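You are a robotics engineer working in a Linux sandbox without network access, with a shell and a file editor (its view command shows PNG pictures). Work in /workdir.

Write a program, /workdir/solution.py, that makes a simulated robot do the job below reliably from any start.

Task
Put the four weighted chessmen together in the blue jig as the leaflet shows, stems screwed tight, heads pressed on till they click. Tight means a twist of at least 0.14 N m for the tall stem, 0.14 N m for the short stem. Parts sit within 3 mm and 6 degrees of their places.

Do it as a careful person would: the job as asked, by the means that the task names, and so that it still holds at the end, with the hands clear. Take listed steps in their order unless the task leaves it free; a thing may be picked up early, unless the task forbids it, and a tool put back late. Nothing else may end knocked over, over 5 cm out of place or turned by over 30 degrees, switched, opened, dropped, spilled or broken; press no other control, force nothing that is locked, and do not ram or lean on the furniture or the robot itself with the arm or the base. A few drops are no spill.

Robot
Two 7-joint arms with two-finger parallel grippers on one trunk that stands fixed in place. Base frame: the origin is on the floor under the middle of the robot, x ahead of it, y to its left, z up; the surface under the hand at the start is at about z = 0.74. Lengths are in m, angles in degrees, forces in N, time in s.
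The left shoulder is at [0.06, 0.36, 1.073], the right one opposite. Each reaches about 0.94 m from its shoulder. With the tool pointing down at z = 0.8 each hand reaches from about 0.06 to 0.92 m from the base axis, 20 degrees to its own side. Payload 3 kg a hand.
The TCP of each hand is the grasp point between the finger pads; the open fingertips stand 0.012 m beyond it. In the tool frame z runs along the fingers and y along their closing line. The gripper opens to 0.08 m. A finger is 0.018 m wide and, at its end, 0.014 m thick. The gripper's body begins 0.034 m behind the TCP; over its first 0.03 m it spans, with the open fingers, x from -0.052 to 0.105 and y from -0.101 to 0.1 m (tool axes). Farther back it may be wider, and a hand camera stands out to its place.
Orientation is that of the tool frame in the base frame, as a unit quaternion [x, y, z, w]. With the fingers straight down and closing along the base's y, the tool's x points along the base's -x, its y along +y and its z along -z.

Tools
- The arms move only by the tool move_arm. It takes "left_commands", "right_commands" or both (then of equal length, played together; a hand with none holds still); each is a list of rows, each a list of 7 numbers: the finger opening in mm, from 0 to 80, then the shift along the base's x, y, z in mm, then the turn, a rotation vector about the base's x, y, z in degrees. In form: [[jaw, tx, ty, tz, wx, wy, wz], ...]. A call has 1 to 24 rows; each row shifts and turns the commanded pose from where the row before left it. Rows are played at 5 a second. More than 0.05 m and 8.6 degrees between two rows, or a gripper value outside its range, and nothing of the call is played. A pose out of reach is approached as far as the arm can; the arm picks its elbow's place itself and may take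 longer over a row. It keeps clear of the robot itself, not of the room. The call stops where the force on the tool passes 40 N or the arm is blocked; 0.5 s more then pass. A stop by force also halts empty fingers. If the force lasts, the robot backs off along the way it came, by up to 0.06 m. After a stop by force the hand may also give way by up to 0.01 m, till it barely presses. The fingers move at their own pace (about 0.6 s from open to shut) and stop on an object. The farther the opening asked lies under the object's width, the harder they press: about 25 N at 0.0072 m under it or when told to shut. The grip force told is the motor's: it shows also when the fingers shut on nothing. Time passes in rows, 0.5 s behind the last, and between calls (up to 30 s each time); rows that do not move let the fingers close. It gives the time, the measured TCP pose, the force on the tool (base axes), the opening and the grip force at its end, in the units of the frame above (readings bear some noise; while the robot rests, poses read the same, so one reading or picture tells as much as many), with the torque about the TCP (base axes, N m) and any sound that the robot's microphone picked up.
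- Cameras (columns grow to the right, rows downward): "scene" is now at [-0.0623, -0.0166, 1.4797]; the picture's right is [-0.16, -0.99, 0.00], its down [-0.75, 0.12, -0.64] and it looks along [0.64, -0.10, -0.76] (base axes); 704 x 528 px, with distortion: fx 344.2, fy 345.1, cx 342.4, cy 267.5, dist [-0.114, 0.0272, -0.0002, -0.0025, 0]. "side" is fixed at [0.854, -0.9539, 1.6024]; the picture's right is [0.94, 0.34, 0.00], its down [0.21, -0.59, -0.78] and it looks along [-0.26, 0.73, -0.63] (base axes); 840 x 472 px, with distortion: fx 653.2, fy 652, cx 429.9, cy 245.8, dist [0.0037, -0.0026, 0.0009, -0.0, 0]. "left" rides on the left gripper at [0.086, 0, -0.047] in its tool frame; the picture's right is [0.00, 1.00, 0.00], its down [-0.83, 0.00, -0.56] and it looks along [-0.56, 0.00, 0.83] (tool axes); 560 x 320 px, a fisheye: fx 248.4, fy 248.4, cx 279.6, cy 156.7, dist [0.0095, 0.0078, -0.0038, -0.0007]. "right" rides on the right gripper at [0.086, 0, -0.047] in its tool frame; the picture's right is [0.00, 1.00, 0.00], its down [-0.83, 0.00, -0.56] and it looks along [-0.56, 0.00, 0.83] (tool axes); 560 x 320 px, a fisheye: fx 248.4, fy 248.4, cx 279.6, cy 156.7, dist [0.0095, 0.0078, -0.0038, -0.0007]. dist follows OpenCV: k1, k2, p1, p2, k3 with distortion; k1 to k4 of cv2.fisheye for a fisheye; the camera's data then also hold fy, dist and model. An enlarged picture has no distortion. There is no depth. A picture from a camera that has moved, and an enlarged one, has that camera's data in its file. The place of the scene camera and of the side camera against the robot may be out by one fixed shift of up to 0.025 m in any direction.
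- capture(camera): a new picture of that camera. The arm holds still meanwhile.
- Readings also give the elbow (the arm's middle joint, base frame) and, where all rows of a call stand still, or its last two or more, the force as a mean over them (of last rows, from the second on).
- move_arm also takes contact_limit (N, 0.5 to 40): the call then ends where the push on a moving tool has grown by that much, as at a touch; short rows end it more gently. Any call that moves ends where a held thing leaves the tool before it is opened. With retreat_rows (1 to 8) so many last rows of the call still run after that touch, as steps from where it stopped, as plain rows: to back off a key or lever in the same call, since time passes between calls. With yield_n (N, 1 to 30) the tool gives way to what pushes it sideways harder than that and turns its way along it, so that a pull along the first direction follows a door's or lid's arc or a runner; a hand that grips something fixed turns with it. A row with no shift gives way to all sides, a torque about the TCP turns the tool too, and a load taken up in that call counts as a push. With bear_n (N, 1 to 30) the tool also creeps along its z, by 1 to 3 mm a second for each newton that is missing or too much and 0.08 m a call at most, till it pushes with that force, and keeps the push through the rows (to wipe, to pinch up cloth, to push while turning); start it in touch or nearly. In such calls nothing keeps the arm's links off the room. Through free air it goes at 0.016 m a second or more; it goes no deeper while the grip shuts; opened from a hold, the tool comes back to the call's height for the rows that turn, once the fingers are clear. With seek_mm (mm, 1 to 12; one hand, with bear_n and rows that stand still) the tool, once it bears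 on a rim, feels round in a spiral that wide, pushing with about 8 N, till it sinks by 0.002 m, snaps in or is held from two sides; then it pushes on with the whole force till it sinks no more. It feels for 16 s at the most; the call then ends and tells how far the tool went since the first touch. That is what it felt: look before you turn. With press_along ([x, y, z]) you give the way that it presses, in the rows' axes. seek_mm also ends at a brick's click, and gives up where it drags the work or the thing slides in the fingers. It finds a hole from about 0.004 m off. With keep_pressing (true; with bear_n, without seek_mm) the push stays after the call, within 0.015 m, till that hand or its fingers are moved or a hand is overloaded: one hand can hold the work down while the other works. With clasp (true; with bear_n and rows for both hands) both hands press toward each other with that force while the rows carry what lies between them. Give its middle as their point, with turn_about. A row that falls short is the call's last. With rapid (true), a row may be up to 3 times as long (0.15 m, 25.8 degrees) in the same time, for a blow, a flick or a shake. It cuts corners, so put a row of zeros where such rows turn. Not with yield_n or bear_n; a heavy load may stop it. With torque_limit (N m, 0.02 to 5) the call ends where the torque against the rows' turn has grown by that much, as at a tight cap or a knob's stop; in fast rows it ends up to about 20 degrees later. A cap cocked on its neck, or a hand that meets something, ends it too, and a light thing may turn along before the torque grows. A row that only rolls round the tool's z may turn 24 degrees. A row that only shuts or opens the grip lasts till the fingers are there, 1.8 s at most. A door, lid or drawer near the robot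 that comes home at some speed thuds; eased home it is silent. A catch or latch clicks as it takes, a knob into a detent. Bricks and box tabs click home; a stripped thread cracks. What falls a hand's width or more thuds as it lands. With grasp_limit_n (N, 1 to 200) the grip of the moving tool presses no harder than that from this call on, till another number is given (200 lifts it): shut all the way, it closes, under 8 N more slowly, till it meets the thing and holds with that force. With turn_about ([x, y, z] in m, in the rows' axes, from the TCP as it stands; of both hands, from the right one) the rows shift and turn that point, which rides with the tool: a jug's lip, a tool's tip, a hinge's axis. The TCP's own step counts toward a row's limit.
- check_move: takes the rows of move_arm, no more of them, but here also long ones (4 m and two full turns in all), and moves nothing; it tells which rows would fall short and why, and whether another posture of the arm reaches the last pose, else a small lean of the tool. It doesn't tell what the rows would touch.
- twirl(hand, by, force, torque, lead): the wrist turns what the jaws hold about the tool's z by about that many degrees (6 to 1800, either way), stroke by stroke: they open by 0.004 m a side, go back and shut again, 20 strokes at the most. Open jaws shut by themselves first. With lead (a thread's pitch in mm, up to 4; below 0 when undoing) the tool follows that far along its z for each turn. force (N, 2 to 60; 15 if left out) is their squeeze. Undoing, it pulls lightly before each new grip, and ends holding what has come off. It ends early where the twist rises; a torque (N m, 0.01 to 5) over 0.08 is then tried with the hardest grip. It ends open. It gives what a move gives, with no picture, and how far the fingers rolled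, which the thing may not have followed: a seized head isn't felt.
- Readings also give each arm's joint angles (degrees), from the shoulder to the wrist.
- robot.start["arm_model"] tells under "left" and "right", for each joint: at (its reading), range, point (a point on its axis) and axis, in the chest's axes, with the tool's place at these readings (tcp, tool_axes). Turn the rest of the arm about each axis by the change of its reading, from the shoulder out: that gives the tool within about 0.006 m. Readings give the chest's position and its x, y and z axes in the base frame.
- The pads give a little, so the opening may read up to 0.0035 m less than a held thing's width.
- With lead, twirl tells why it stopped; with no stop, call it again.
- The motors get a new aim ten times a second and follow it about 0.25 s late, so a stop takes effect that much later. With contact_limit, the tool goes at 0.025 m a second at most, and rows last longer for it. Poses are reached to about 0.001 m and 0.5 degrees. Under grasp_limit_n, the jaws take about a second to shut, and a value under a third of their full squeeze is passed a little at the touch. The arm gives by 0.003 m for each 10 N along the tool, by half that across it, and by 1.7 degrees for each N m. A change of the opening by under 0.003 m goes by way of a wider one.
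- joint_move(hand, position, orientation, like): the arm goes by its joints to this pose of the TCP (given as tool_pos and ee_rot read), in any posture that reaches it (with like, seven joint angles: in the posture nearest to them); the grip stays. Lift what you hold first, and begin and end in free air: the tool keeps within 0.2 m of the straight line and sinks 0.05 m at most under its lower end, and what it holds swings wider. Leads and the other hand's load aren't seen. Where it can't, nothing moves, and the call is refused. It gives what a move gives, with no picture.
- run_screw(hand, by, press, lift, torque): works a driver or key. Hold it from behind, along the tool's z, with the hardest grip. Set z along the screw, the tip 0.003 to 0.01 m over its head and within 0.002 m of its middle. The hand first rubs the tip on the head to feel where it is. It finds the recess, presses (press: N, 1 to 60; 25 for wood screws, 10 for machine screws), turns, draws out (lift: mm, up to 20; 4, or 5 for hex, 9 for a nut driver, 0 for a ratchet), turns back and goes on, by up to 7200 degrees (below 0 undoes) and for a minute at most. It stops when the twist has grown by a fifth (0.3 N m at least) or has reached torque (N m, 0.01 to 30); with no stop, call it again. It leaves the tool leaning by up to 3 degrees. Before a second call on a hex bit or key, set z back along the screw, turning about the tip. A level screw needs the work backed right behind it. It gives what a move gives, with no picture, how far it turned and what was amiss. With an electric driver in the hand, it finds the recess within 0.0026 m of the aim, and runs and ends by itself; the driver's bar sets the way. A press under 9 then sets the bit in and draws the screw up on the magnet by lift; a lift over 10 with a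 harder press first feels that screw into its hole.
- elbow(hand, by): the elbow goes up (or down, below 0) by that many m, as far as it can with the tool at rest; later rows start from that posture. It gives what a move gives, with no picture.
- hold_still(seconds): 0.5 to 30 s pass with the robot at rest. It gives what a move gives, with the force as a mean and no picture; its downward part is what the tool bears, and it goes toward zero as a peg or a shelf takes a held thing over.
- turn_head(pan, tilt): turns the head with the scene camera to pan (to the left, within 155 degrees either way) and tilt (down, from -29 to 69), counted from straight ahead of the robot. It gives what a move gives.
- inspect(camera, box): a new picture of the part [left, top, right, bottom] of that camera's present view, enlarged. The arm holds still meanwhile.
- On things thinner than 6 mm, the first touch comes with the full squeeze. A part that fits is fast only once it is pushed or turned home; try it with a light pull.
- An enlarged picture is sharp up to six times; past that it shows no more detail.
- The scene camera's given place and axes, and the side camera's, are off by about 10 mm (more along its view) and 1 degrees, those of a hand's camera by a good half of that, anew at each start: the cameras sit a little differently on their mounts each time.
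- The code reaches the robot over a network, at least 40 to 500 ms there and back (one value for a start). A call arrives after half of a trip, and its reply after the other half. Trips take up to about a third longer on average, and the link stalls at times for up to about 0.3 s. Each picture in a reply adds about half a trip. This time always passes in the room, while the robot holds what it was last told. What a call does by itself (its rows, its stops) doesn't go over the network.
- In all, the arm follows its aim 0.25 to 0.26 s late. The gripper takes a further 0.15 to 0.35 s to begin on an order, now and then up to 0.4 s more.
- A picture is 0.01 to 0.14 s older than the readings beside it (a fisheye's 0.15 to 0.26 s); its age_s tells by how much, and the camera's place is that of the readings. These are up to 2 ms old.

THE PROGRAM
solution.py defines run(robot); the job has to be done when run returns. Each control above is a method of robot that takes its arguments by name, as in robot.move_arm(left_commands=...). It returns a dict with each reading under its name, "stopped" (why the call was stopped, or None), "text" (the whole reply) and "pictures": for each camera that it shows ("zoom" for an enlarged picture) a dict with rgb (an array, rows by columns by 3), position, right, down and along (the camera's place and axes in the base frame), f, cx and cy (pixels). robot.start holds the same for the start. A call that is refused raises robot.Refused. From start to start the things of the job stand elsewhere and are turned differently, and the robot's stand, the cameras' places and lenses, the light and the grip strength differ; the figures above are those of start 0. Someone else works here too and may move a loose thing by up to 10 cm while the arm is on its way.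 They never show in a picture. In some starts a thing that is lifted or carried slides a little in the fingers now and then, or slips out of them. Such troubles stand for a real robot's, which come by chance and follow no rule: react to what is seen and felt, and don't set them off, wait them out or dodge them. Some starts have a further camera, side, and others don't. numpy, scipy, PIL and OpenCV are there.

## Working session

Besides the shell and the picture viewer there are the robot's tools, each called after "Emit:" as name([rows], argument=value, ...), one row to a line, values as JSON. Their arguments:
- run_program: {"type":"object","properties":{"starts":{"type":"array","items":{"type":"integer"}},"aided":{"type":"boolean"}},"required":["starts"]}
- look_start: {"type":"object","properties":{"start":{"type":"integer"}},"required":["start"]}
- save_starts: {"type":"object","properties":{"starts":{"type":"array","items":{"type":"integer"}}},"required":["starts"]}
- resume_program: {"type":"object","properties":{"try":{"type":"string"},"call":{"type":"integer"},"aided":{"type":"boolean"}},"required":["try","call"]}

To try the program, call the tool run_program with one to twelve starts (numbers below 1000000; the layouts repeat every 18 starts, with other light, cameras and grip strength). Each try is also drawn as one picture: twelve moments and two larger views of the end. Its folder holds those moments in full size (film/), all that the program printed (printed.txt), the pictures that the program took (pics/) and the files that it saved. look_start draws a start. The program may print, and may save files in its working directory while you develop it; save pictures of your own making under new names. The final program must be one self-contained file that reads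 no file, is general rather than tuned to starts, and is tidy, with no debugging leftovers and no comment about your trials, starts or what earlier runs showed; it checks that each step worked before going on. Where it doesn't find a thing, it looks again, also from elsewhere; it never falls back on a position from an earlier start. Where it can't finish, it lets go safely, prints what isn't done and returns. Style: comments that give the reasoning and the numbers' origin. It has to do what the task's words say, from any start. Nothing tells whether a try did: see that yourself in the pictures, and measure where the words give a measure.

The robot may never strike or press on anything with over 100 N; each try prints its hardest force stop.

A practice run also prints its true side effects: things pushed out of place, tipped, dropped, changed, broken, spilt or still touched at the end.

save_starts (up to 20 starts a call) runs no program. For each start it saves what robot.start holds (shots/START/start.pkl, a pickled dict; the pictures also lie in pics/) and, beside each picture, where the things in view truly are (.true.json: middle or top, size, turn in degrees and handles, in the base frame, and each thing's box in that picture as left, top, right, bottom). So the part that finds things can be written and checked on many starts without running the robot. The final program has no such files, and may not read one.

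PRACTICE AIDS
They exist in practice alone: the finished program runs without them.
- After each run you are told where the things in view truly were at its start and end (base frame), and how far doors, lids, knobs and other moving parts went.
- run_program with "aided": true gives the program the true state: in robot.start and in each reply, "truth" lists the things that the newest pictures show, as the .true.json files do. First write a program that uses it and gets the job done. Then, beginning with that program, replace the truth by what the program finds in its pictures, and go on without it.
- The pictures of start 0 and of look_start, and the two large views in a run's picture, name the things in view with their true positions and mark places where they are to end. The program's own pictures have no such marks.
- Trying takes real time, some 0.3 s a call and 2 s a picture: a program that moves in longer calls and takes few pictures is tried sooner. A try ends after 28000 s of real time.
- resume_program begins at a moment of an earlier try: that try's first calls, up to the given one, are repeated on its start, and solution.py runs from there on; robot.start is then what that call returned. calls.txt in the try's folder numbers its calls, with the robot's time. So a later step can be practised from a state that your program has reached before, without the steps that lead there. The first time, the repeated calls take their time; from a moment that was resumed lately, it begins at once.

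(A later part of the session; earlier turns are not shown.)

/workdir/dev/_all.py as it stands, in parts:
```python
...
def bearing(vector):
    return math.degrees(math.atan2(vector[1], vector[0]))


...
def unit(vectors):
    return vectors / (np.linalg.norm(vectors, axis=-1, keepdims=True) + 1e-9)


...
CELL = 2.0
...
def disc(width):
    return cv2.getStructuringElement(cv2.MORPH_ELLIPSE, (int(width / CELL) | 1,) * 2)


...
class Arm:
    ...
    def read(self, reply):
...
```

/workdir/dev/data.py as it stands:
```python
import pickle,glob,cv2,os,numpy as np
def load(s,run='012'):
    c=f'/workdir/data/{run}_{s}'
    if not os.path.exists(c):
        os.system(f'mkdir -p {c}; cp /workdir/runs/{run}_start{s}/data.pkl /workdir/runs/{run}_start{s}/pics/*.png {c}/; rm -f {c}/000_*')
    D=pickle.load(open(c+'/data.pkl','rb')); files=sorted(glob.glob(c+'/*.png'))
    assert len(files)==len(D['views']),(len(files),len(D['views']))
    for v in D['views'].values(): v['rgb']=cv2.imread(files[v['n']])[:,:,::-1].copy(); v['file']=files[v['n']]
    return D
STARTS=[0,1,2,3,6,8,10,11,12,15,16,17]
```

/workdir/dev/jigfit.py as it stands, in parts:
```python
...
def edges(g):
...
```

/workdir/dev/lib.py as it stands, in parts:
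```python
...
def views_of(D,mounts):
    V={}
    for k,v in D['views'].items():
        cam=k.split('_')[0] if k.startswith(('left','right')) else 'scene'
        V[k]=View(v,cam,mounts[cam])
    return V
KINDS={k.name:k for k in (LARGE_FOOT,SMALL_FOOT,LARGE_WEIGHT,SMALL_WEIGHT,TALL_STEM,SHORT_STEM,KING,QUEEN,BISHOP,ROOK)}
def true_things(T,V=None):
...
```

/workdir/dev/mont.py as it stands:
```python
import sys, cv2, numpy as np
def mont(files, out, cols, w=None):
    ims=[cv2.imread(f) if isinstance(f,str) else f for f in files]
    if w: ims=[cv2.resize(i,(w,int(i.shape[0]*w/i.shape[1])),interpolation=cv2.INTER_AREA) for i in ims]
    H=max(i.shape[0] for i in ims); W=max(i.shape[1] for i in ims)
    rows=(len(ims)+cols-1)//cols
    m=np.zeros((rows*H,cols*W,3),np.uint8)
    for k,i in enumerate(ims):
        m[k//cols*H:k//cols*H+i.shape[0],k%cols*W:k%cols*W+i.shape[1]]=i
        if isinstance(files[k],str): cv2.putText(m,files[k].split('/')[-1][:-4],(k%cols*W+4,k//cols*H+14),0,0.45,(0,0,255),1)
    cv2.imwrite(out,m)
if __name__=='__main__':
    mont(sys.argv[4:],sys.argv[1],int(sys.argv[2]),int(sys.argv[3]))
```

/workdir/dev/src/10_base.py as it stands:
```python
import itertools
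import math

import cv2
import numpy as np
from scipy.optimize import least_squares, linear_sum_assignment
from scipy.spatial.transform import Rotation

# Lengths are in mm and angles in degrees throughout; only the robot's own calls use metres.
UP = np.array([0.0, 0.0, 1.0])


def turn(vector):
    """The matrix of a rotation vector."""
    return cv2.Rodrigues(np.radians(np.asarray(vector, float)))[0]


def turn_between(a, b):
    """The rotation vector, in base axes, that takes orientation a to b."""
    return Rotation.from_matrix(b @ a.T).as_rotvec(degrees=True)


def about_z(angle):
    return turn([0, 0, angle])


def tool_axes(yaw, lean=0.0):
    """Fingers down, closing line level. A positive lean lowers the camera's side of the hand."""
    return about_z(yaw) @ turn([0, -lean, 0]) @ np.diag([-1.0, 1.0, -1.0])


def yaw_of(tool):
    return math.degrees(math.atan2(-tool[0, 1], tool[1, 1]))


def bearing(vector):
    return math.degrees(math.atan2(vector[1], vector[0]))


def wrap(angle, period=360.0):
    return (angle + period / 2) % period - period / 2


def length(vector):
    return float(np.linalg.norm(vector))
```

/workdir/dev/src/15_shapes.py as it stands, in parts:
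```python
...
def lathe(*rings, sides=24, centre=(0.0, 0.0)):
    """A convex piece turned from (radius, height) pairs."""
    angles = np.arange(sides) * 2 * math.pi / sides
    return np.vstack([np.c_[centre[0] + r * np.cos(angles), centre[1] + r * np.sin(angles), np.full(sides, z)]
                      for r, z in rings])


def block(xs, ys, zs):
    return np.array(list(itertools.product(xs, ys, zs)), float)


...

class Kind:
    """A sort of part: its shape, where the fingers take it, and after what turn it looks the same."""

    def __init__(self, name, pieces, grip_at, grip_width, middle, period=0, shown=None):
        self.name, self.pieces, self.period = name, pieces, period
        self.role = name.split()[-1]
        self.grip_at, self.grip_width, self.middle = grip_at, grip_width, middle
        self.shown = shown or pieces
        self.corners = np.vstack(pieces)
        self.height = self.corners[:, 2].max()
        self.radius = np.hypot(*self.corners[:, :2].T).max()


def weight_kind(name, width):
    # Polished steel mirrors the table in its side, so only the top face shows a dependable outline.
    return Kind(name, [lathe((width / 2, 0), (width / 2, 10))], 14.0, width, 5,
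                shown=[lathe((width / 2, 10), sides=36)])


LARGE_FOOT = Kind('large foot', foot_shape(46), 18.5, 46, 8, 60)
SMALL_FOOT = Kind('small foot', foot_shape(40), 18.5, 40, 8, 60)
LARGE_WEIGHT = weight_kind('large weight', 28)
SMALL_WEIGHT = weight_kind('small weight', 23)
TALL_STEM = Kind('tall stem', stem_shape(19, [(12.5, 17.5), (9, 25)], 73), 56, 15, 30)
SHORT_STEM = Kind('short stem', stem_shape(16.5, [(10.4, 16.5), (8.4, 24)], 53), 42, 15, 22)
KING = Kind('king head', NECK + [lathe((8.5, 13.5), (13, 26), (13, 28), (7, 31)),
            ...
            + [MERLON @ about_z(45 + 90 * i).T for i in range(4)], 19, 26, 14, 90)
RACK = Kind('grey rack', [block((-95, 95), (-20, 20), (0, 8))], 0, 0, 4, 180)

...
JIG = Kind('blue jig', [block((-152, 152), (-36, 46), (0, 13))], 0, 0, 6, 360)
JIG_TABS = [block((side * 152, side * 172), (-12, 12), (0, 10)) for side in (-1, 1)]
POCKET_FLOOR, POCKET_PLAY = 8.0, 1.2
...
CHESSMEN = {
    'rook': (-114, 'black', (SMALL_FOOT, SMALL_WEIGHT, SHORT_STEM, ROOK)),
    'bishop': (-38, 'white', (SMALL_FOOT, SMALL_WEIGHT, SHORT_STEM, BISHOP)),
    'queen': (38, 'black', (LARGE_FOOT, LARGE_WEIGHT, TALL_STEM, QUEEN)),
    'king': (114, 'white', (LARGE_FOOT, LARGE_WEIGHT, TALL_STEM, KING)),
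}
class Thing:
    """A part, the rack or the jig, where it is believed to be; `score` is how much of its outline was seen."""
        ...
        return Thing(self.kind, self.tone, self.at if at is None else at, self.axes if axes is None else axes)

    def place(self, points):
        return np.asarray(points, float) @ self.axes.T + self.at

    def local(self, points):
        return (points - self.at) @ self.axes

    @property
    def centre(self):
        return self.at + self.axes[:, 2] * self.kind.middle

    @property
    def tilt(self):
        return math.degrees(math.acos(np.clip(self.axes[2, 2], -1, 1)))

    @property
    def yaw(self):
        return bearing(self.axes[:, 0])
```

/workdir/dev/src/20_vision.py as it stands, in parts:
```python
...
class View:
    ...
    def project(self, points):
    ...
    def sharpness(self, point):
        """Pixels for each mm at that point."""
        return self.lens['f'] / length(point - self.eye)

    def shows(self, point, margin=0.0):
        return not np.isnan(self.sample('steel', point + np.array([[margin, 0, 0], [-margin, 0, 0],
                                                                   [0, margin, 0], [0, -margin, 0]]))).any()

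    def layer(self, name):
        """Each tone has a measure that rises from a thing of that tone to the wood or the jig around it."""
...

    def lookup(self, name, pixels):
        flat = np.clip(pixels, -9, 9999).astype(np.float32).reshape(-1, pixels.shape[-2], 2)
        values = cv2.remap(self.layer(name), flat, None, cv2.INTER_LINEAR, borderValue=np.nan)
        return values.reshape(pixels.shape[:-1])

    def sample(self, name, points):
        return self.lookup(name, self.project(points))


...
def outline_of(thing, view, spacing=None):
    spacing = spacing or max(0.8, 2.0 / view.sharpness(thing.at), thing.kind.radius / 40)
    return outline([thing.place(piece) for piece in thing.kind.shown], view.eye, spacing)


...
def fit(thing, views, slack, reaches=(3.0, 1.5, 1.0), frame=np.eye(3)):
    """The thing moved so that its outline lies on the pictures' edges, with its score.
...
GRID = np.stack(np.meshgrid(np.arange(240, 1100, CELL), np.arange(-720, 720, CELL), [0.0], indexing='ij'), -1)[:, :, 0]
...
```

View /workdir/pics/a.png

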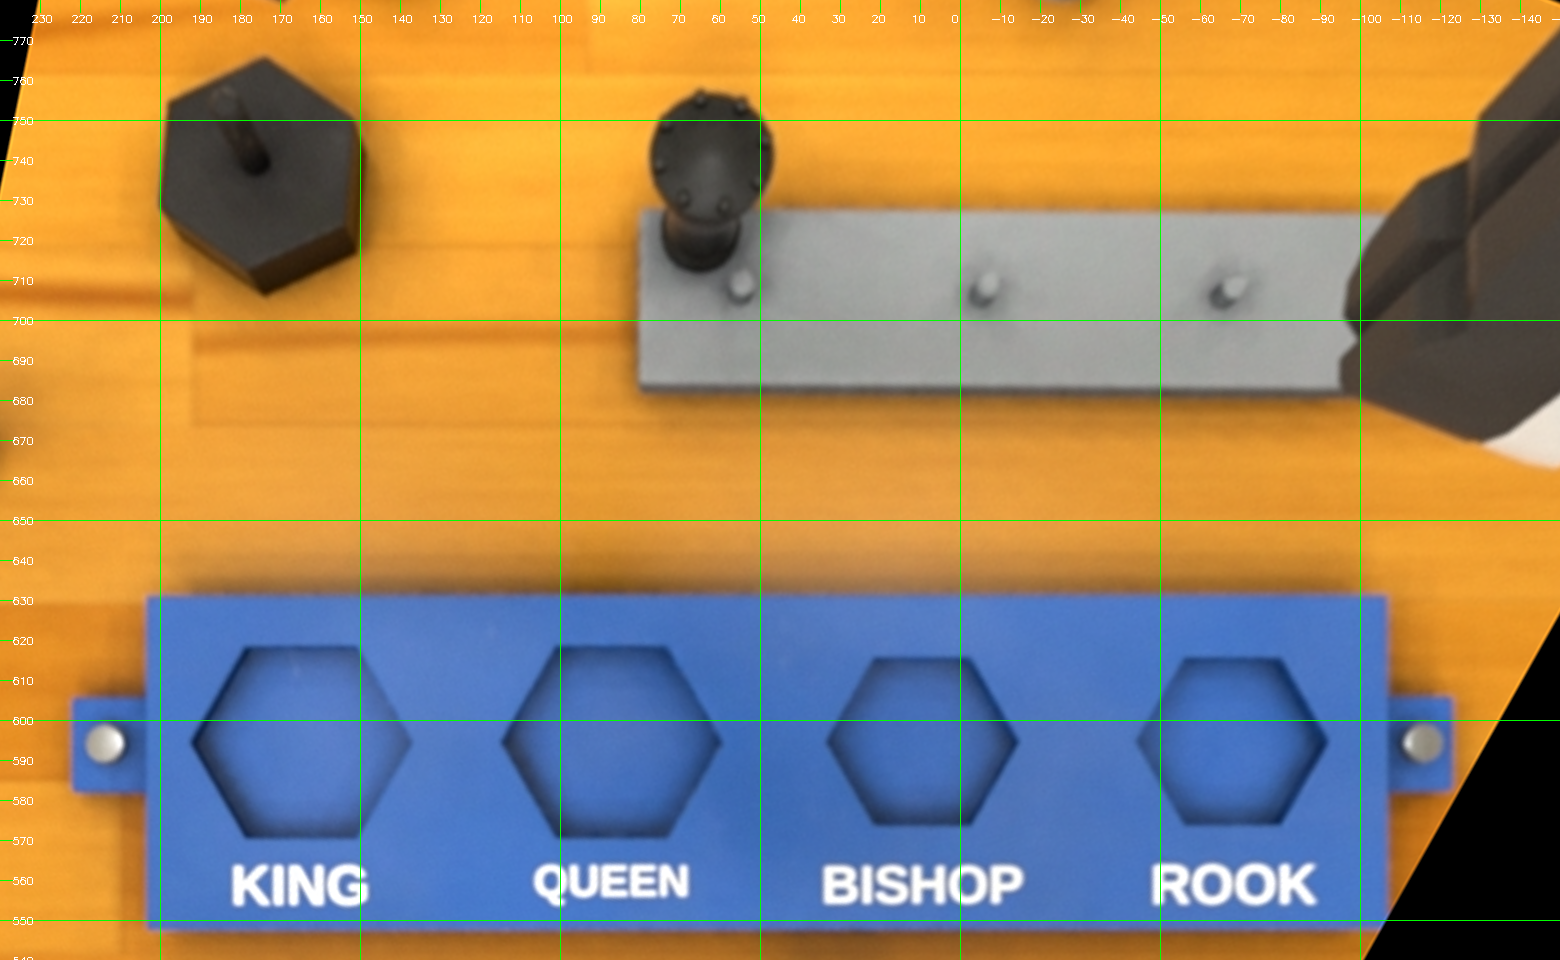

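```bash
cd /workdir/dev && python3 - <<'E'
p='src/15_shapes.py'; s=open(p).read()
s=s.replace("RACK = Kind('grey rack', [block((-95, 95), (-20, 20), (0, 8))], 0, 0, 4, 180)",
"""RACK_PLATE = block((-115, 115), (-22, 22), (0, 8))
RACK = Kind('grey rack', [RACK_PLATE] + [lathe((3.2, 8), (3.2, 16), centre=(x, 0)) for x in (-90, -30, 30, 90)],
            0, 0, 4, 180, shown=[RACK_PLATE])""")
s=s.replace('''        self.radius = np.hypot(*self.corners[:, :2].T).max()
''','''        self.radius = np.hypot(*self.corners[:, :2].T).max()
        self.skin = skin_of(pieces)

    def upright_axes(self):
        step = math.degrees(4 / self.radius)
        return [about_z(yaw) for yaw in np.arange(0, self.period, step)] if self.period > 45 else [np.eye(3)]

    def fallen_axes(self):
        """The ways it can lie: at each tilt where its middle is lower than at the tilts next to it."""
        spin = about_z(30 if self.role == 'foot' else 90)
        poses = [turn([0, tilt, 0]) @ spin for tilt in range(182)]
        level = np.array([-((self.corners - UP * self.middle) @ axes[2]).min() for axes in poses])
        rests = [i for i in range(45, 181) if level[i] <= level[max(0, i - 8):i + 9].min()]
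        return [about_z(yaw) @ poses[i] for i in rests for yaw in range(0, 360 if i < 178 else 1, 12)]
''')
s=s.replace('''class Kind:''','''def skin_of(pieces, spacing=3.0):
    """Points all over the surface, for measuring clearances."""
    points = []
    for piece in pieces:
        for a, b, c in piece[ConvexHull(piece).simplices]:
            count = math.ceil(max(length(a - b), length(b - c), length(a - c)) / spacing)
            u, v = np.argwhere(np.tri(count + 1)[::-1]).T[:, :, None] / count
            points.append(a + u * (b - a) + v * (c - a))
    return thin_out(np.vstack(points), spacing)


def thin_out(points, spacing):
    return points[np.unique(np.rint(points / spacing), axis=0, return_index=True)[1]]


class Kind:''')
s+='''
    @property
    def skin(self):
        return self.place(self.kind.skin)

    def overlaps(self, other):
        mine, others = (t.place(UP * np.linspace(4, t.kind.height - 4, 8)[:, None]) for t in (self, other))
        return np.linalg.norm(mine[:, None] - others, axis=2).min() < 0.4 * (self.kind.grip_width + other.kind.grip_width)
'''
open(p,'w').write(s)
p='src/10_base.py'; s=open(p).read()
s=s.replace("from scipy.optimize import least_squares, linear_sum_assignment\n","from scipy.spatial import ConvexHull, cKDTree\n")
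open(p,'w').write(s)
E
cat > src/25_find.py <<'E'


def not_bare(views, height):
    """The grid's cells at that height where the views agree that they see neither wood nor jig."""
    seen, bare = np.zeros(GRID.shape[:2]), np.zeros(GRID.shape[:2])
    for view in views:
        warmth = view.sample('warmth', GRID + UP * height)
        seen += ~np.isnan(warmth)
        bare += (warmth > 0.6 * view.wood[0]) | (warmth < -0.25)
    return ((seen > 0) & (bare <= 0.2 * seen)).astype(np.uint8)


def best_views(views, point, count=5):
    """The sharpest views of a point, each from a different place."""
    chosen = []
    for view in sorted(views, key=lambda v: (not v.shows(point, 40), -v.sharpness(point))):
        if len(chosen) < count and view.shows(point, 12) and all(length(view.eye - v.eye) > 5 for v in chosen):
            chosen.append(view)
    return chosen


def tone_fits(thing, views):
    """Whether the inside of the outline has the thing's colour: not that of wood, and light or dark as due."""
    warmth, light = [], []
    for view in views:
        points, normals = outline_of(thing, view, 3.0)
        warmth.append(view.sample('warmth', points - 3 * normals) / view.wood[0])
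        light.append(view.sample('black', points - 3 * normals) / view.wood[1])
    warmth, light = np.concatenate(warmth), np.concatenate(light)
    warmth, light = warmth[~np.isnan(warmth)], light[~np.isnan(light)]
    if len(light) == 0 or not -0.4 < np.median(warmth) < 0.75:
        return False
    return thing.tone == 'steel' or (np.median(light) < 0.4) == (thing.tone == 'black')


def best_place(kind, tones, axes, floor, spots, views):
    """For each tone, the thing at the spot where its outline meets the most contrast."""
    centre = np.r_[spots.mean(0), floor - ((kind.corners - UP * kind.middle) @ axes[2]).min()]
    thing = Thing(kind, None, centre - axes[:, 2] * kind.middle, axes)
    shifts = np.c_[spots - centre[:2], np.zeros(len(spots))]
    contrast = np.zeros((len(tones), len(spots)))
    for view in views:
        points, normals = outline_of(thing, view, max(3.0, kind.radius / 10))
        moved = (view.project(centre + shifts) - view.project(centre))[:, None]
        inside, outside = (view.project(points + side * normals) + moved for side in (-1.5, 1.5))
        for i, tone in enumerate(tones):
            rise = np.nan_to_num(view.lookup(tone, outside) - view.lookup(tone, inside))
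            contrast[i] += np.clip(rise / 60, 0, 1).mean(1) / len(views)
    return [Thing(kind, tone, thing.at + shifts[row.argmax()], axes, row.max()) for tone, row in zip(tones, contrast)]


def search(wanted, spots, views, floors, fallen=False):
    """The well-fitting places for the wanted (kind, tone) pairs among these spots of the table, the best first."""
    found = []
    for block_index in np.unique(spots // 44, axis=0):
        near = spots[(spots // 44 == block_index).all(1)]
        heights = floors(near)
        seeing = best_views(views, np.r_[near.mean(0), heights[0] + 15])
        guesses = []
        for kind in dict.fromkeys(kind for kind, _ in wanted) if seeing else ():
            tones = sorted({tone for k, tone in wanted if k is kind})
            tried = [guess for floor in heights for axes in (kind.fallen_axes() if fallen else kind.upright_axes())
                     for guess in best_place(kind, tones, axes, floor, near, seeing)]
            for tone in tones:
                guesses += sorted((g for g in tried if g.tone == tone), key=lambda g: -g.score)[:1 + fallen]
        guesses = [g for g in sorted(guesses, key=lambda g: -g.score) if g.score > 0.3 and tone_fits(g, seeing)]
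        for guess in guesses[:4]:
            spin = 20 if guess.kind.period or fallen else 0.1
            tip = 8 if fallen else 0.3
            found.append(fit(guess, seeing, [3, 3, 1.5, tip, tip, spin]))
    return sorted(found, key=lambda thing: -thing.score)
E
python3 - <<'E'
p='/workdir/dev/src/20_vision.py'; s=open(p).read()
s=s.replace('''    def lookup(self''','''    @functools.cached_property
    def wood(self):
        """The table's warmth and brightness in this picture; it is the warmest large thing in any of them."""
        warmth, light = self.layer('warmth')[::3, ::3], self.layer('black')[::3, ::3]
        table = warmth > 0.35
        return (np.median(warmth[table]), np.median(light[table])) if table.mean() > 0.03 else (0.6, 190.0)

    def lookup(self''')
open(p,'w').write(s)
p='/workdir/dev/src/10_base.py'; s=open(p).read()
open(p,'w').write('import functools\n'+s)
E
cat > t5.py <<'E'
from lib import *
import time,pickle
np.set_printoptions(suppress=True,precision=2,linewidth=200)
cal=pickle.load(open('/workdir/data/cal012.pkl','rb'))
for k in KINDS.values(): print(k.name,len(k.skin),len(k.upright_axes()),sorted({round(math.degrees(math.acos(a[2,2]))) for a in k.fallen_axes()}))
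ims=[]
for s in STARTS:
    D=load(s); at,ax,mounts=cal[s][:3]; V=views_of(D,mounts); T=true_things(D['truth'],V)
    use=[v for k,v in V.items() if k.startswith('tile') or k[-5:-1]=='_sur' or k=='scene']
    t=time.time(); a=not_bare(use,at[2]+10); b=not_bare(use,at[2]+20); print(time.time()-t,end=' ')
    im=np.dstack([a*255,b*255,a*0])[::-1,::-1].copy(); ims.append(im)
mont(ims,'../pics/a.png',3,640)
E
python3 t5.py
```

```text
large foot 735 7 [90, 134, 180]
small foot 594 7 [90, 129, 180]
large weight 258 1 [90, 180]
small weight 170 1 [90, 180]
tall stem 996 1 [97]
short stem 789 1 [96, 180]
king head 433 11 [84, 180]
queen head 441 1 [82, 178]
bishop head 320 1 [91, 180]
rook head 367 6 [90, 180]
1.3006200790405273 1.071582317352295 1.1449580192565918 1.1473898887634277 1.2532060146331787 1.1994643211364746 1.207580327987671 1.1285884380340576 1.1854057312011719 1.1810142993927002 1.1904895305633545 1.1914796829223633 
```

View /workdir/pics/a.png

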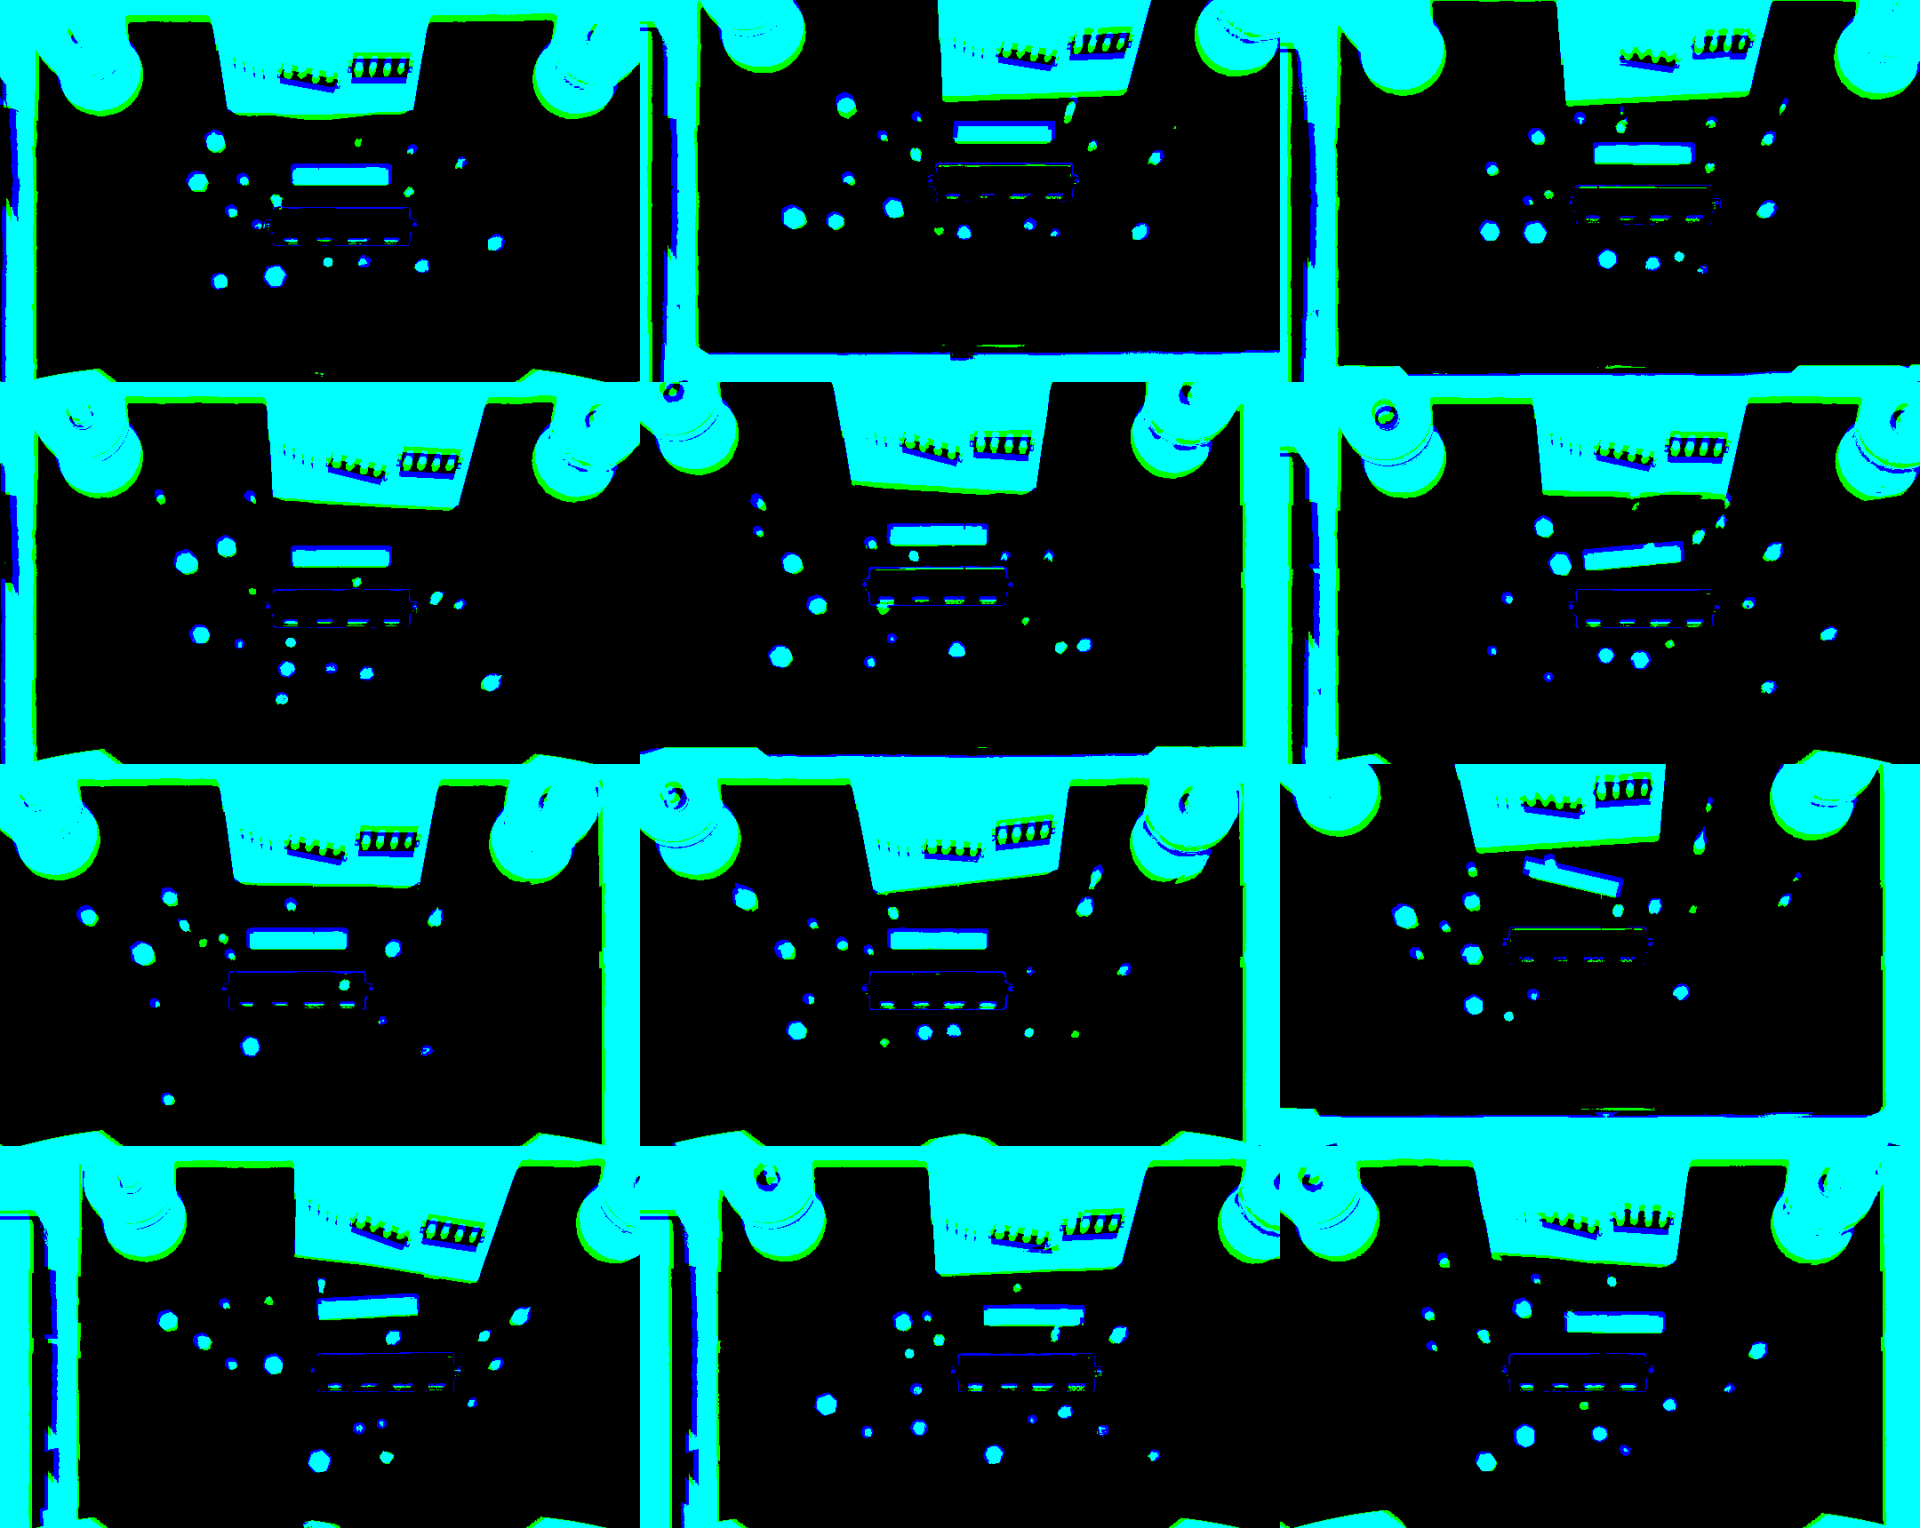

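```bash
cd /workdir/dev && python3 - <<'E'
p='src/25_find.py'; s=open(p).read()
s=s.replace('''        warmth = view.sample('warmth', GRID + UP * height)
        seen += ~np.isnan(warmth)
        bare += (warmth > 0.6 * view.wood[0]) | (warmth < -0.25)
    return ((seen > 0) & (bare <= 0.2 * seen)).astype(np.uint8)
''','''        pixels = view.project(GRID + UP * height)
        warmth, light = view.lookup('warmth', pixels), view.lookup('black', pixels)
        seen += ~np.isnan(warmth)
        # Black parts mirror the wood's colour, but far darker.
        bare += (warmth > 0.6 * view.wood[0]) & (light > 0.5 * view.wood[1]) | (warmth < -0.25)
    return cv2.morphologyEx(((seen > 0) & (bare <= 0.2 * seen)).astype(np.uint8), cv2.MORPH_OPEN, disc(6))
''')
open(p,'w').write(s)
E
cat > t6.py <<'E'
from lib import *
import time,pickle
np.set_printoptions(suppress=True,precision=2,linewidth=200)
cal=pickle.load(open('/workdir/data/cal012.pkl','rb'))
ims=[]
for s in (0,8,11,15,17):
    D=load(s); at,ax,mounts=cal[s][:3]; V=views_of(D,mounts)
    use=[v for k,v in V.items() if k.startswith('tile') or k[-5:-1]=='_sur' or k=='scene']
    a=not_bare(use,at[2]); a=cv2.morphologyEx(a,cv2.MORPH_OPEN,disc(64))
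    pts=[]
    for j in range(a.shape[1]):
        i=np.nonzero(a[200:,j])[0]
        if len(i) and abs(GRID[0,j,1])<380 and GRID[200+i[0],j,0]<930: pts.append(GRID[200+i[0],j,:2])
    pts=np.array(pts); pts=pts[25:-25]; c=np.polyfit(pts[:,1],pts[:,0],1); y0=pts[:,1].mean(); base=np.array([np.polyval(c,y0),y0,740]); e=unit(np.array([c[0],1,0])); n=np.cross(e,UP)
    best=[]
    for lean in range(0,50,2):
        up=UP*np.cos(np.radians(lean))+n*np.sin(np.radians(lean))
        G=base+np.arange(20,130,1.5)[:,None,None]*up+np.arange(-120,120,1.5)[None,:,None]*e
        A=V['scene'].sample('black',G); cs=[]
        for k in ('right_sur1_0','right_sur1_1','left_sur1_0','left_sur1_1'):
            B=V[k].sample('black',G); ok=~np.isnan(B)
            if ok.sum()>2000: cs.append(np.corrcoef(A[ok],B[ok])[0,1])
        best.append((np.mean(cs),lean))
    lean=max(best)[1]; print(s,base,max(best))
    up=UP*np.cos(np.radians(lean))+n*np.sin(np.radians(lean))
    G=base+np.arange(350,-20,-1)[:,None,None]*up+np.arange(250,-250,-1)[None,:,None]*e
    ims.append(cv2.remap(V['scene'].lens['rgb'][:,:,::-1].copy(),V['scene'].project(G).astype(np.float32),None,cv2.INTER_CUBIC))
mont(ims[:3],'../pics/a.png',3)
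E
python3 t6.py
```

```text
0 [855.08   0.   740.  ] (np.float64(0.6878063742373471), 24)
8 [864.49 -72.   740.  ] (np.float64(0.8043979568460892), 28)
11 [842.05 -10.   740.  ] (np.float64(0.6923281823516534), 30)
15 [ 841.01 -114.63  740.  ] (np.float64(0.7674812766003808), 24)
17 [855.86  40.   740.  ] (np.float64(0.6965129995227198), 22)
```

View /workdir/pics/a.png

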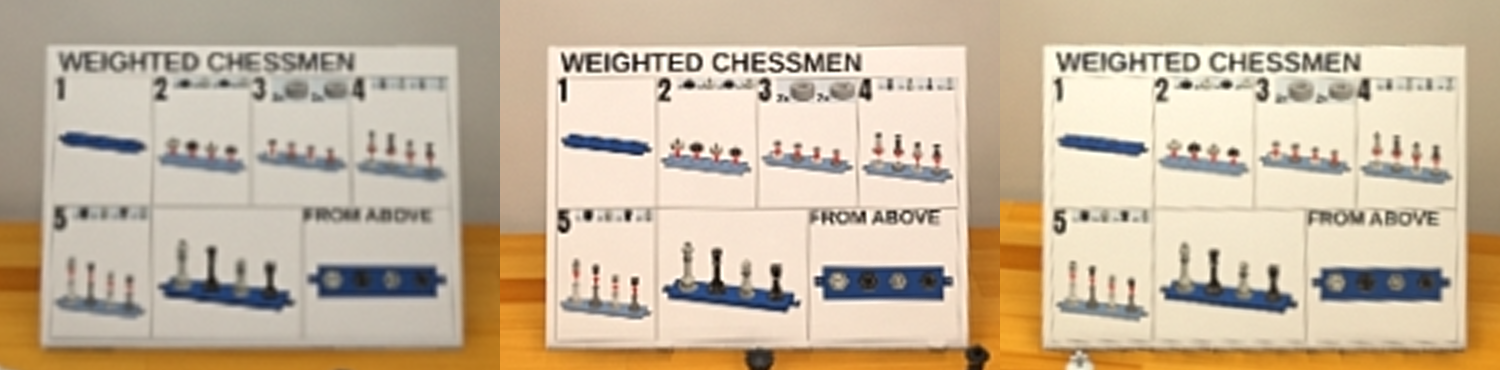

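```bash
cd /workdir/dev && cat > src/27_table.py <<'E'


class Table:
    """What is known of the table: the jig, the rack, the loose and the seated parts, and the furniture."""

    def __init__(self, jig):
        self.jig, self.rack, self.loose = jig, None, []
        self.seated = {name: [] for name in CHESSMEN}
        self.built_over = np.zeros(GRID.shape[:2], np.uint8)
        self.furniture = np.zeros((0, 3))

    @property
    def level(self):
        return self.jig.at[2]

    def tone(self, name, stage):
        return 'steel' if CHESSMEN[name][2][stage].role == 'weight' else CHESSMEN[name][1]

    def home(self, name, stage):
        """A part as it sits in the finished chessman. The stem's hollow covers the weight and meets the foot."""
        along, _, kinds = CHESSMEN[name]
        height = POCKET_FLOOR + (0, 14, 14, 14 + kinds[2].height - 9)[stage]
        return Thing(kinds[stage], self.tone(name, stage), self.jig.place([along, 0, height]), self.jig.axes)

    def unseated(self):
        return [(kinds[stage], self.tone(name, stage)) for name, (_, _, kinds) in CHESSMEN.items()
                for stage in range(len(self.seated[name]), 4)]

    def missing(self):
        wanted = self.unseated()
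        for thing in self.loose:
            if (thing.kind, thing.tone) in wanted:
                wanted.remove((thing.kind, thing.tone))
        return wanted

    def floor_at(self, spots):
        """The height that a part would rest on at each of these places."""
        spots = np.c_[np.atleast_2d(spots)[:, :2], np.zeros(len(np.atleast_2d(spots)))]
        height = np.zeros(len(spots))
        if self.rack:
            height[(abs(self.rack.local(spots)[:, :2]) < RACK_PLATE.max(0)[:2]).all(1)] = RACK_PLATE[:, 2].max()
        local = self.jig.local(spots)[:, :2]
        height[((local > JIG.corners.min(0)[:2]) & (local < JIG.corners.max(0)[:2])).all(1)] = JIG.height
        for name, (along, _, kinds) in CHESSMEN.items():
            inside = np.hypot(local[:, 0] - along, local[:, 1]) < kinds[0].grip_width / 2
            height[inside] = POCKET_FLOOR + (14 if self.seated[name] else 0)
        return self.level + height

    def floors(self, spots):
        heights, counts = np.unique(self.floor_at(spots), return_counts=True)
        return heights[counts > 0.1 * len(spots)]

    def map_furniture(self, views, overview):
        """Whatever is far wider than a part is furniture: the leaflet, the spools and the table's edges."""
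        taken = cv2.morphologyEx(not_bare(views, self.level), cv2.MORPH_CLOSE, disc(8))
        wide = cv2.morphologyEx(taken, cv2.MORPH_OPEN, disc(76))
        rim = np.ones_like(wide)
        rim[1:-1, 1:-1] = 0
        _, labels = cv2.connectedComponents(taken | rim)
        outer = taken & (labels == labels[0, 0]) & cv2.dilate(wide | rim, disc(40))
        self.built_over = cv2.morphologyEx(wide | outer, cv2.MORPH_OPEN, disc(30))
        behind = self.built_over * (GRID[..., 0] > self.jig.at[0] + 100)
        behind = np.maximum.accumulate(behind, axis=0)
        # The leaflet leans back by 25 to 30 degrees and is 290 high; the spools rise straight to 75.
        height = np.minimum(np.cumsum(behind, axis=0) * CELL / math.tan(math.radians(22)) + 5, 290) * behind
        on_table = GRID + UP * self.level
        paper = ((overview.sample('warmth', on_table) < 0.35 * overview.wood[0])
                 & (overview.sample('black', on_table) > 0.8 * overview.wood[1])).astype(np.uint8)
        paper = cv2.dilate(cv2.morphologyEx(paper, cv2.MORPH_OPEN, disc(12)), disc(50))
        height = cv2.dilate(np.maximum(height, 75 * behind * (1 - paper)), np.ones((1, 13)))
        lower = cv2.erode(height, np.ones((5, 5)))
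        self.furniture = np.vstack([on_table[::2, ::2][((height >= z) & (lower < z + 6))[::2, ::2]] + UP * z
                                    for z in range(2, 285, 6)])

    def find_rack(self, views, taken):
        # Of what stands free on the table, only the rack is this long.
        bar = cv2.morphologyEx(taken, cv2.MORPH_OPEN, disc(24))
        count, labels, stats, _ = cv2.connectedComponentsWithStats(bar)
        for label in range(1, count):
            if stats[label, 2:4].max() * CELL > 150:
                spots = GRID[labels == label][::3, :2]
                seeing = best_views(views, np.r_[spots.mean(0), self.level])
                guess = max((best_place(RACK, ['steel'], axes, self.level, spots, seeing)[0]
                             for axes in RACK.upright_axes()), key=lambda thing: thing.score)
                rack = fit(guess, seeing, [5, 5, 0.1, 0.01, 0.01, 5])
                if rack.score > 0.3:
                    self.rack = rack

    def take_stock(self, views):
        """Finds the loose parts anew in these views; those out of sight stay as they were known."""
        taken = (not_bare(views, self.level + 9) | not_bare(views, self.level + 20)) & ~self.built_over
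        taken = cv2.morphologyEx(taken, cv2.MORPH_CLOSE, disc(12))
        self.find_rack(views, taken)
        spots = GRID[taken > 0][:, :2]
        self.loose = [thing for thing in self.loose if not best_views(views, thing.centre)]
        seated = [thing for stack in self.seated.values() for thing in stack]

        def unexplained():
            skin = np.vstack([thing.skin for thing in self.loose + seated] + [np.zeros((1, 3))])
            return spots[cKDTree(skin[:, :2]).query(spots)[0] > 5]

        def accept(found, least):
            for thing in found:
                if (thing.score > least and (thing.kind, thing.tone) in self.missing()
                        and not any(thing.overlaps(other) for other in self.loose + seated)):
                    self.loose.append(thing)

        # True parts score 0.6 to 0.85, wrong shapes laid on them less than 0.5.
        upright = search(self.missing(), unexplained(), views, self.floors)
        accept(upright, 0.58)
        fallen = search(self.missing(), unexplained(), views, self.floors, fallen=True)
        accept(sorted(upright + fallen, key=lambda thing: -thing.score), 0.35)
        return upright, fallen  # DEV

    def obstacles(self, without=()):
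        things = [self.jig, self.rack, *self.loose, *itertools.chain(*self.seated.values())]
        return np.vstack([thing.skin for thing in things if thing and thing not in without]
                         + [self.jig.place(JIG_TABS), self.furniture])
E
sed -i 's/^JIG_TABS = .*/JIG_TABS = skin_of([block((side * 152, side * 172), (-12, 12), (0, 11)) for side in (-1, 1)])/' src/15_shapes.py
cat > t7.py <<'E'
from lib import *
import time,pickle
np.set_printoptions(suppress=True,precision=2,linewidth=200)
cal=pickle.load(open('/workdir/data/cal012.pkl','rb'))
ims=[]
for s in (map(int,sys.argv[1:]) if sys.argv[1:] else STARTS):
    D=load(s); at,ax,mounts=cal[s][:3]; V=views_of(D,mounts); T=true_things(D['truth'],V)
    use=[v for k,v in V.items() if k.startswith('tile') or k[-5:-1]=='_sur' or k=='scene']
    t=time.time(); W=Table(Thing(JIG,'blue',at,ax)); W.map_furniture(use,V['scene']); t1=time.time()-t
    up,fa=W.take_stock(use)
    print(s,'%.1f %.1fs'%(t1,time.time()-t),len(W.furniture),'rack',W.rack and (W.rack.at.round(),round(W.rack.yaw),round(W.rack.score,2)),'missing',[(k.name,t) for k,t in W.missing()])
    line=[]
    for t in T:
        m=[f for f in W.loose if f.kind is t.kind and f.tone==t.tone and length((f.centre-t.centre)[:2])<12]
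        rivals=[f for f in up+fa if (f.kind is not t.kind or f.tone!=t.tone) and length((f.centre-t.centre)[:2])<25]
        r=max([f.score for f in rivals],default=0)
        if not m: print('   MISS',t,t.at,[(str(f),round(f.score,2),round(f.tilt)) for f in up+fa if length((f.centre-t.centre)[:2])<25])
        elif m[0].score<0.6 or m[0].score-r<0.15 or length((m[0].at-t.at)[:2])>2.5 or m[0].tilt>3: print('   weak',t,t.at,m[0].at-t.at,round(m[0].score,2),'rival',round(r,2),'tilt',round(m[0].tilt),t.true_tilt,round(bearing(m[0].axes[:,2])))
    far=[f for f in up+fa if min(length((f.centre-t.centre)[:2]) for t in T)>25]
    print('   best ghost',[(str(f),f.at.round(),round(f.score,2)) for f in sorted(far,key=lambda f:-f.score)[:1]])
    im=np.zeros(GRID.shape[:2]+(3,),np.uint8); im[...,0]=W.built_over*120
    P=W.obstacles(); P=P[np.argsort(P[:,2])]; ij=((P[:,:2]-GRID[0,0,:2])/CELL).round().astype(int); ok=(ij>=0).all(1)&(ij<im.shape[:2]).all(1)
    im[ij[ok,0],ij[ok,1],1]=np.clip(80+(P[ok,2]-740)*2,0,255); ims.append(im[::-1,::-1].copy())
mont(ims,'../pics/a.png',3,640)
E
python3 t7.py
```

```text
Still running in the background as job /tmp/bash_jobs.1000/de20f9ab46c7 (pid 1258).
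```

View /workdir/pics/a.png

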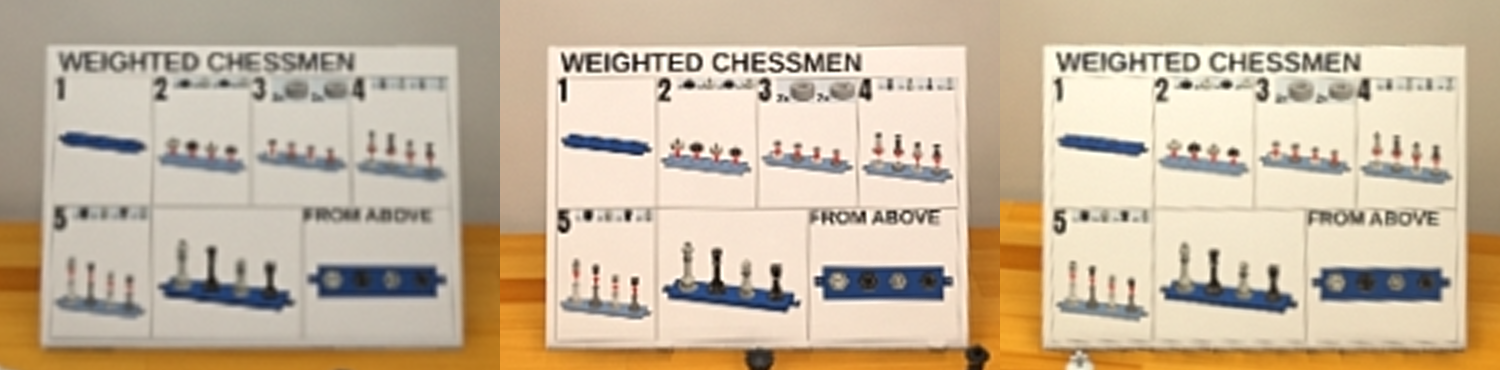

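```bash
J=/tmp/bash_jobs.1000/de20f9ab46c7; cat $J/stdout $J/stderr; kill -- -$(cat $J/pid); cd /workdir/dev; export OMP_NUM_THREADS=1 OPENBLAS_NUM_THREADS=1; timeout 200 python3 -u -m cProfile -s tottime t7.py 0 2>&1 | head -40 | cut -c1-200
```

```text
0 1.0 49.2s 36603 rack (array([ 967., -208.,  741.]), 171, 0.46) missing []
   best ghost [('steel small weight', array([946.,  71., 741.]), 0.51)]
         20160443 function calls (20145025 primitive calls) in 53.215 seconds

   Ordered by: internal time

   ncalls  tottime  percall  cumtime  percall filename:lineno(function)
    20562    5.985    0.000   26.604    0.001 _all.py:284(outline)
    88073    4.058    0.000    6.410    0.000 _all.py:226(project)
   198357    3.475    0.000    4.774    0.000 _index_tricks_impl.py:344(__getitem__)
   354998    3.370    0.000    3.370    0.000 {method 'reduce' of 'numpy.ufunc' objects}
    53046    3.318    0.000    5.138    0.000 _all.py:510(<genexpr>)
    65577    2.853    0.000    2.853    0.000 {remap}
    79465    1.873    0.000    1.873    0.000 {convexHull}
   268532    1.520    0.000    2.815    0.000 _linalg.py:2623(norm)
    63525    1.519    0.000    4.874    0.000 numeric.py:1556(cross)
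    97613    1.300    0.000    2.421    0.000 _all.py:291(flatten)
     7213    1.268    0.000   39.986    0.006 _all.py:501(best_place)
   381842    1.197    0.000    1.815    0.000 numeric.py:1420(normalize_axis_tuple)
    94282    1.017    0.000    1.017    0.000 _methods.py:98(_clip)
    65005    0.996    0.000    1.500    0.000 _polynomial_impl.py:711(polyval)
   394295    0.866    0.000    0.866    0.000 {method 'astype' of 'numpy.ndarray' objects}
    65611    0.858    0.000    2.522    0.000 _all.py:248(layer)
   190605    0.813    0.000    3.015    0.000 numeric.py:1482(moveaxis)
    25010    0.783    0.000    1.506    0.000 _type_check_impl.py:373(nan_to_num)
    79790    0.771    0.000    0.862    0.000 _function_base_impl.py:1391(diff)
  2100921    0.572    0.000    0.573    0.000 {built-in method builtins.isinstance}
   747329    0.571    0.000    0.571    0.000 {built-in method numpy.array}
    79742    0.540    0.000    0.568    0.000 _all.py:182(place)
    98528    0.514    0.000    1.081    0.000 shape_base.py:220(vstack)
    55930    0.488    0.000    1.229    0.000 _methods.py:117(_mean)
    77051    0.449    0.000    0.449    0.000 {fillConvexPoly}
  1596469    0.448    0.000    0.448    0.000 {method 'append' of 'list' objects}
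    65577    0.415    0.000    7.553    0.000 _all.py:271(lookup)
       45    0.406    0.009    0.406    0.009 {imread}
    79466    0.361    0.000    0.361    0.000 {method 'cumsum' of 'numpy.ndarray' objects}
    61686    0.353    0.000    1.094    0.000 _all.py:280(unit)
    99178    0.336    0.000    0.512    0.000 shape_base.py:80(atleast_2d)
        2    0.334    0.167   44.629   22.315 _all.py:517(search)
1862863/1861547    0.332    0.000    0.332    0.000 {built-in method builtins.len}
```

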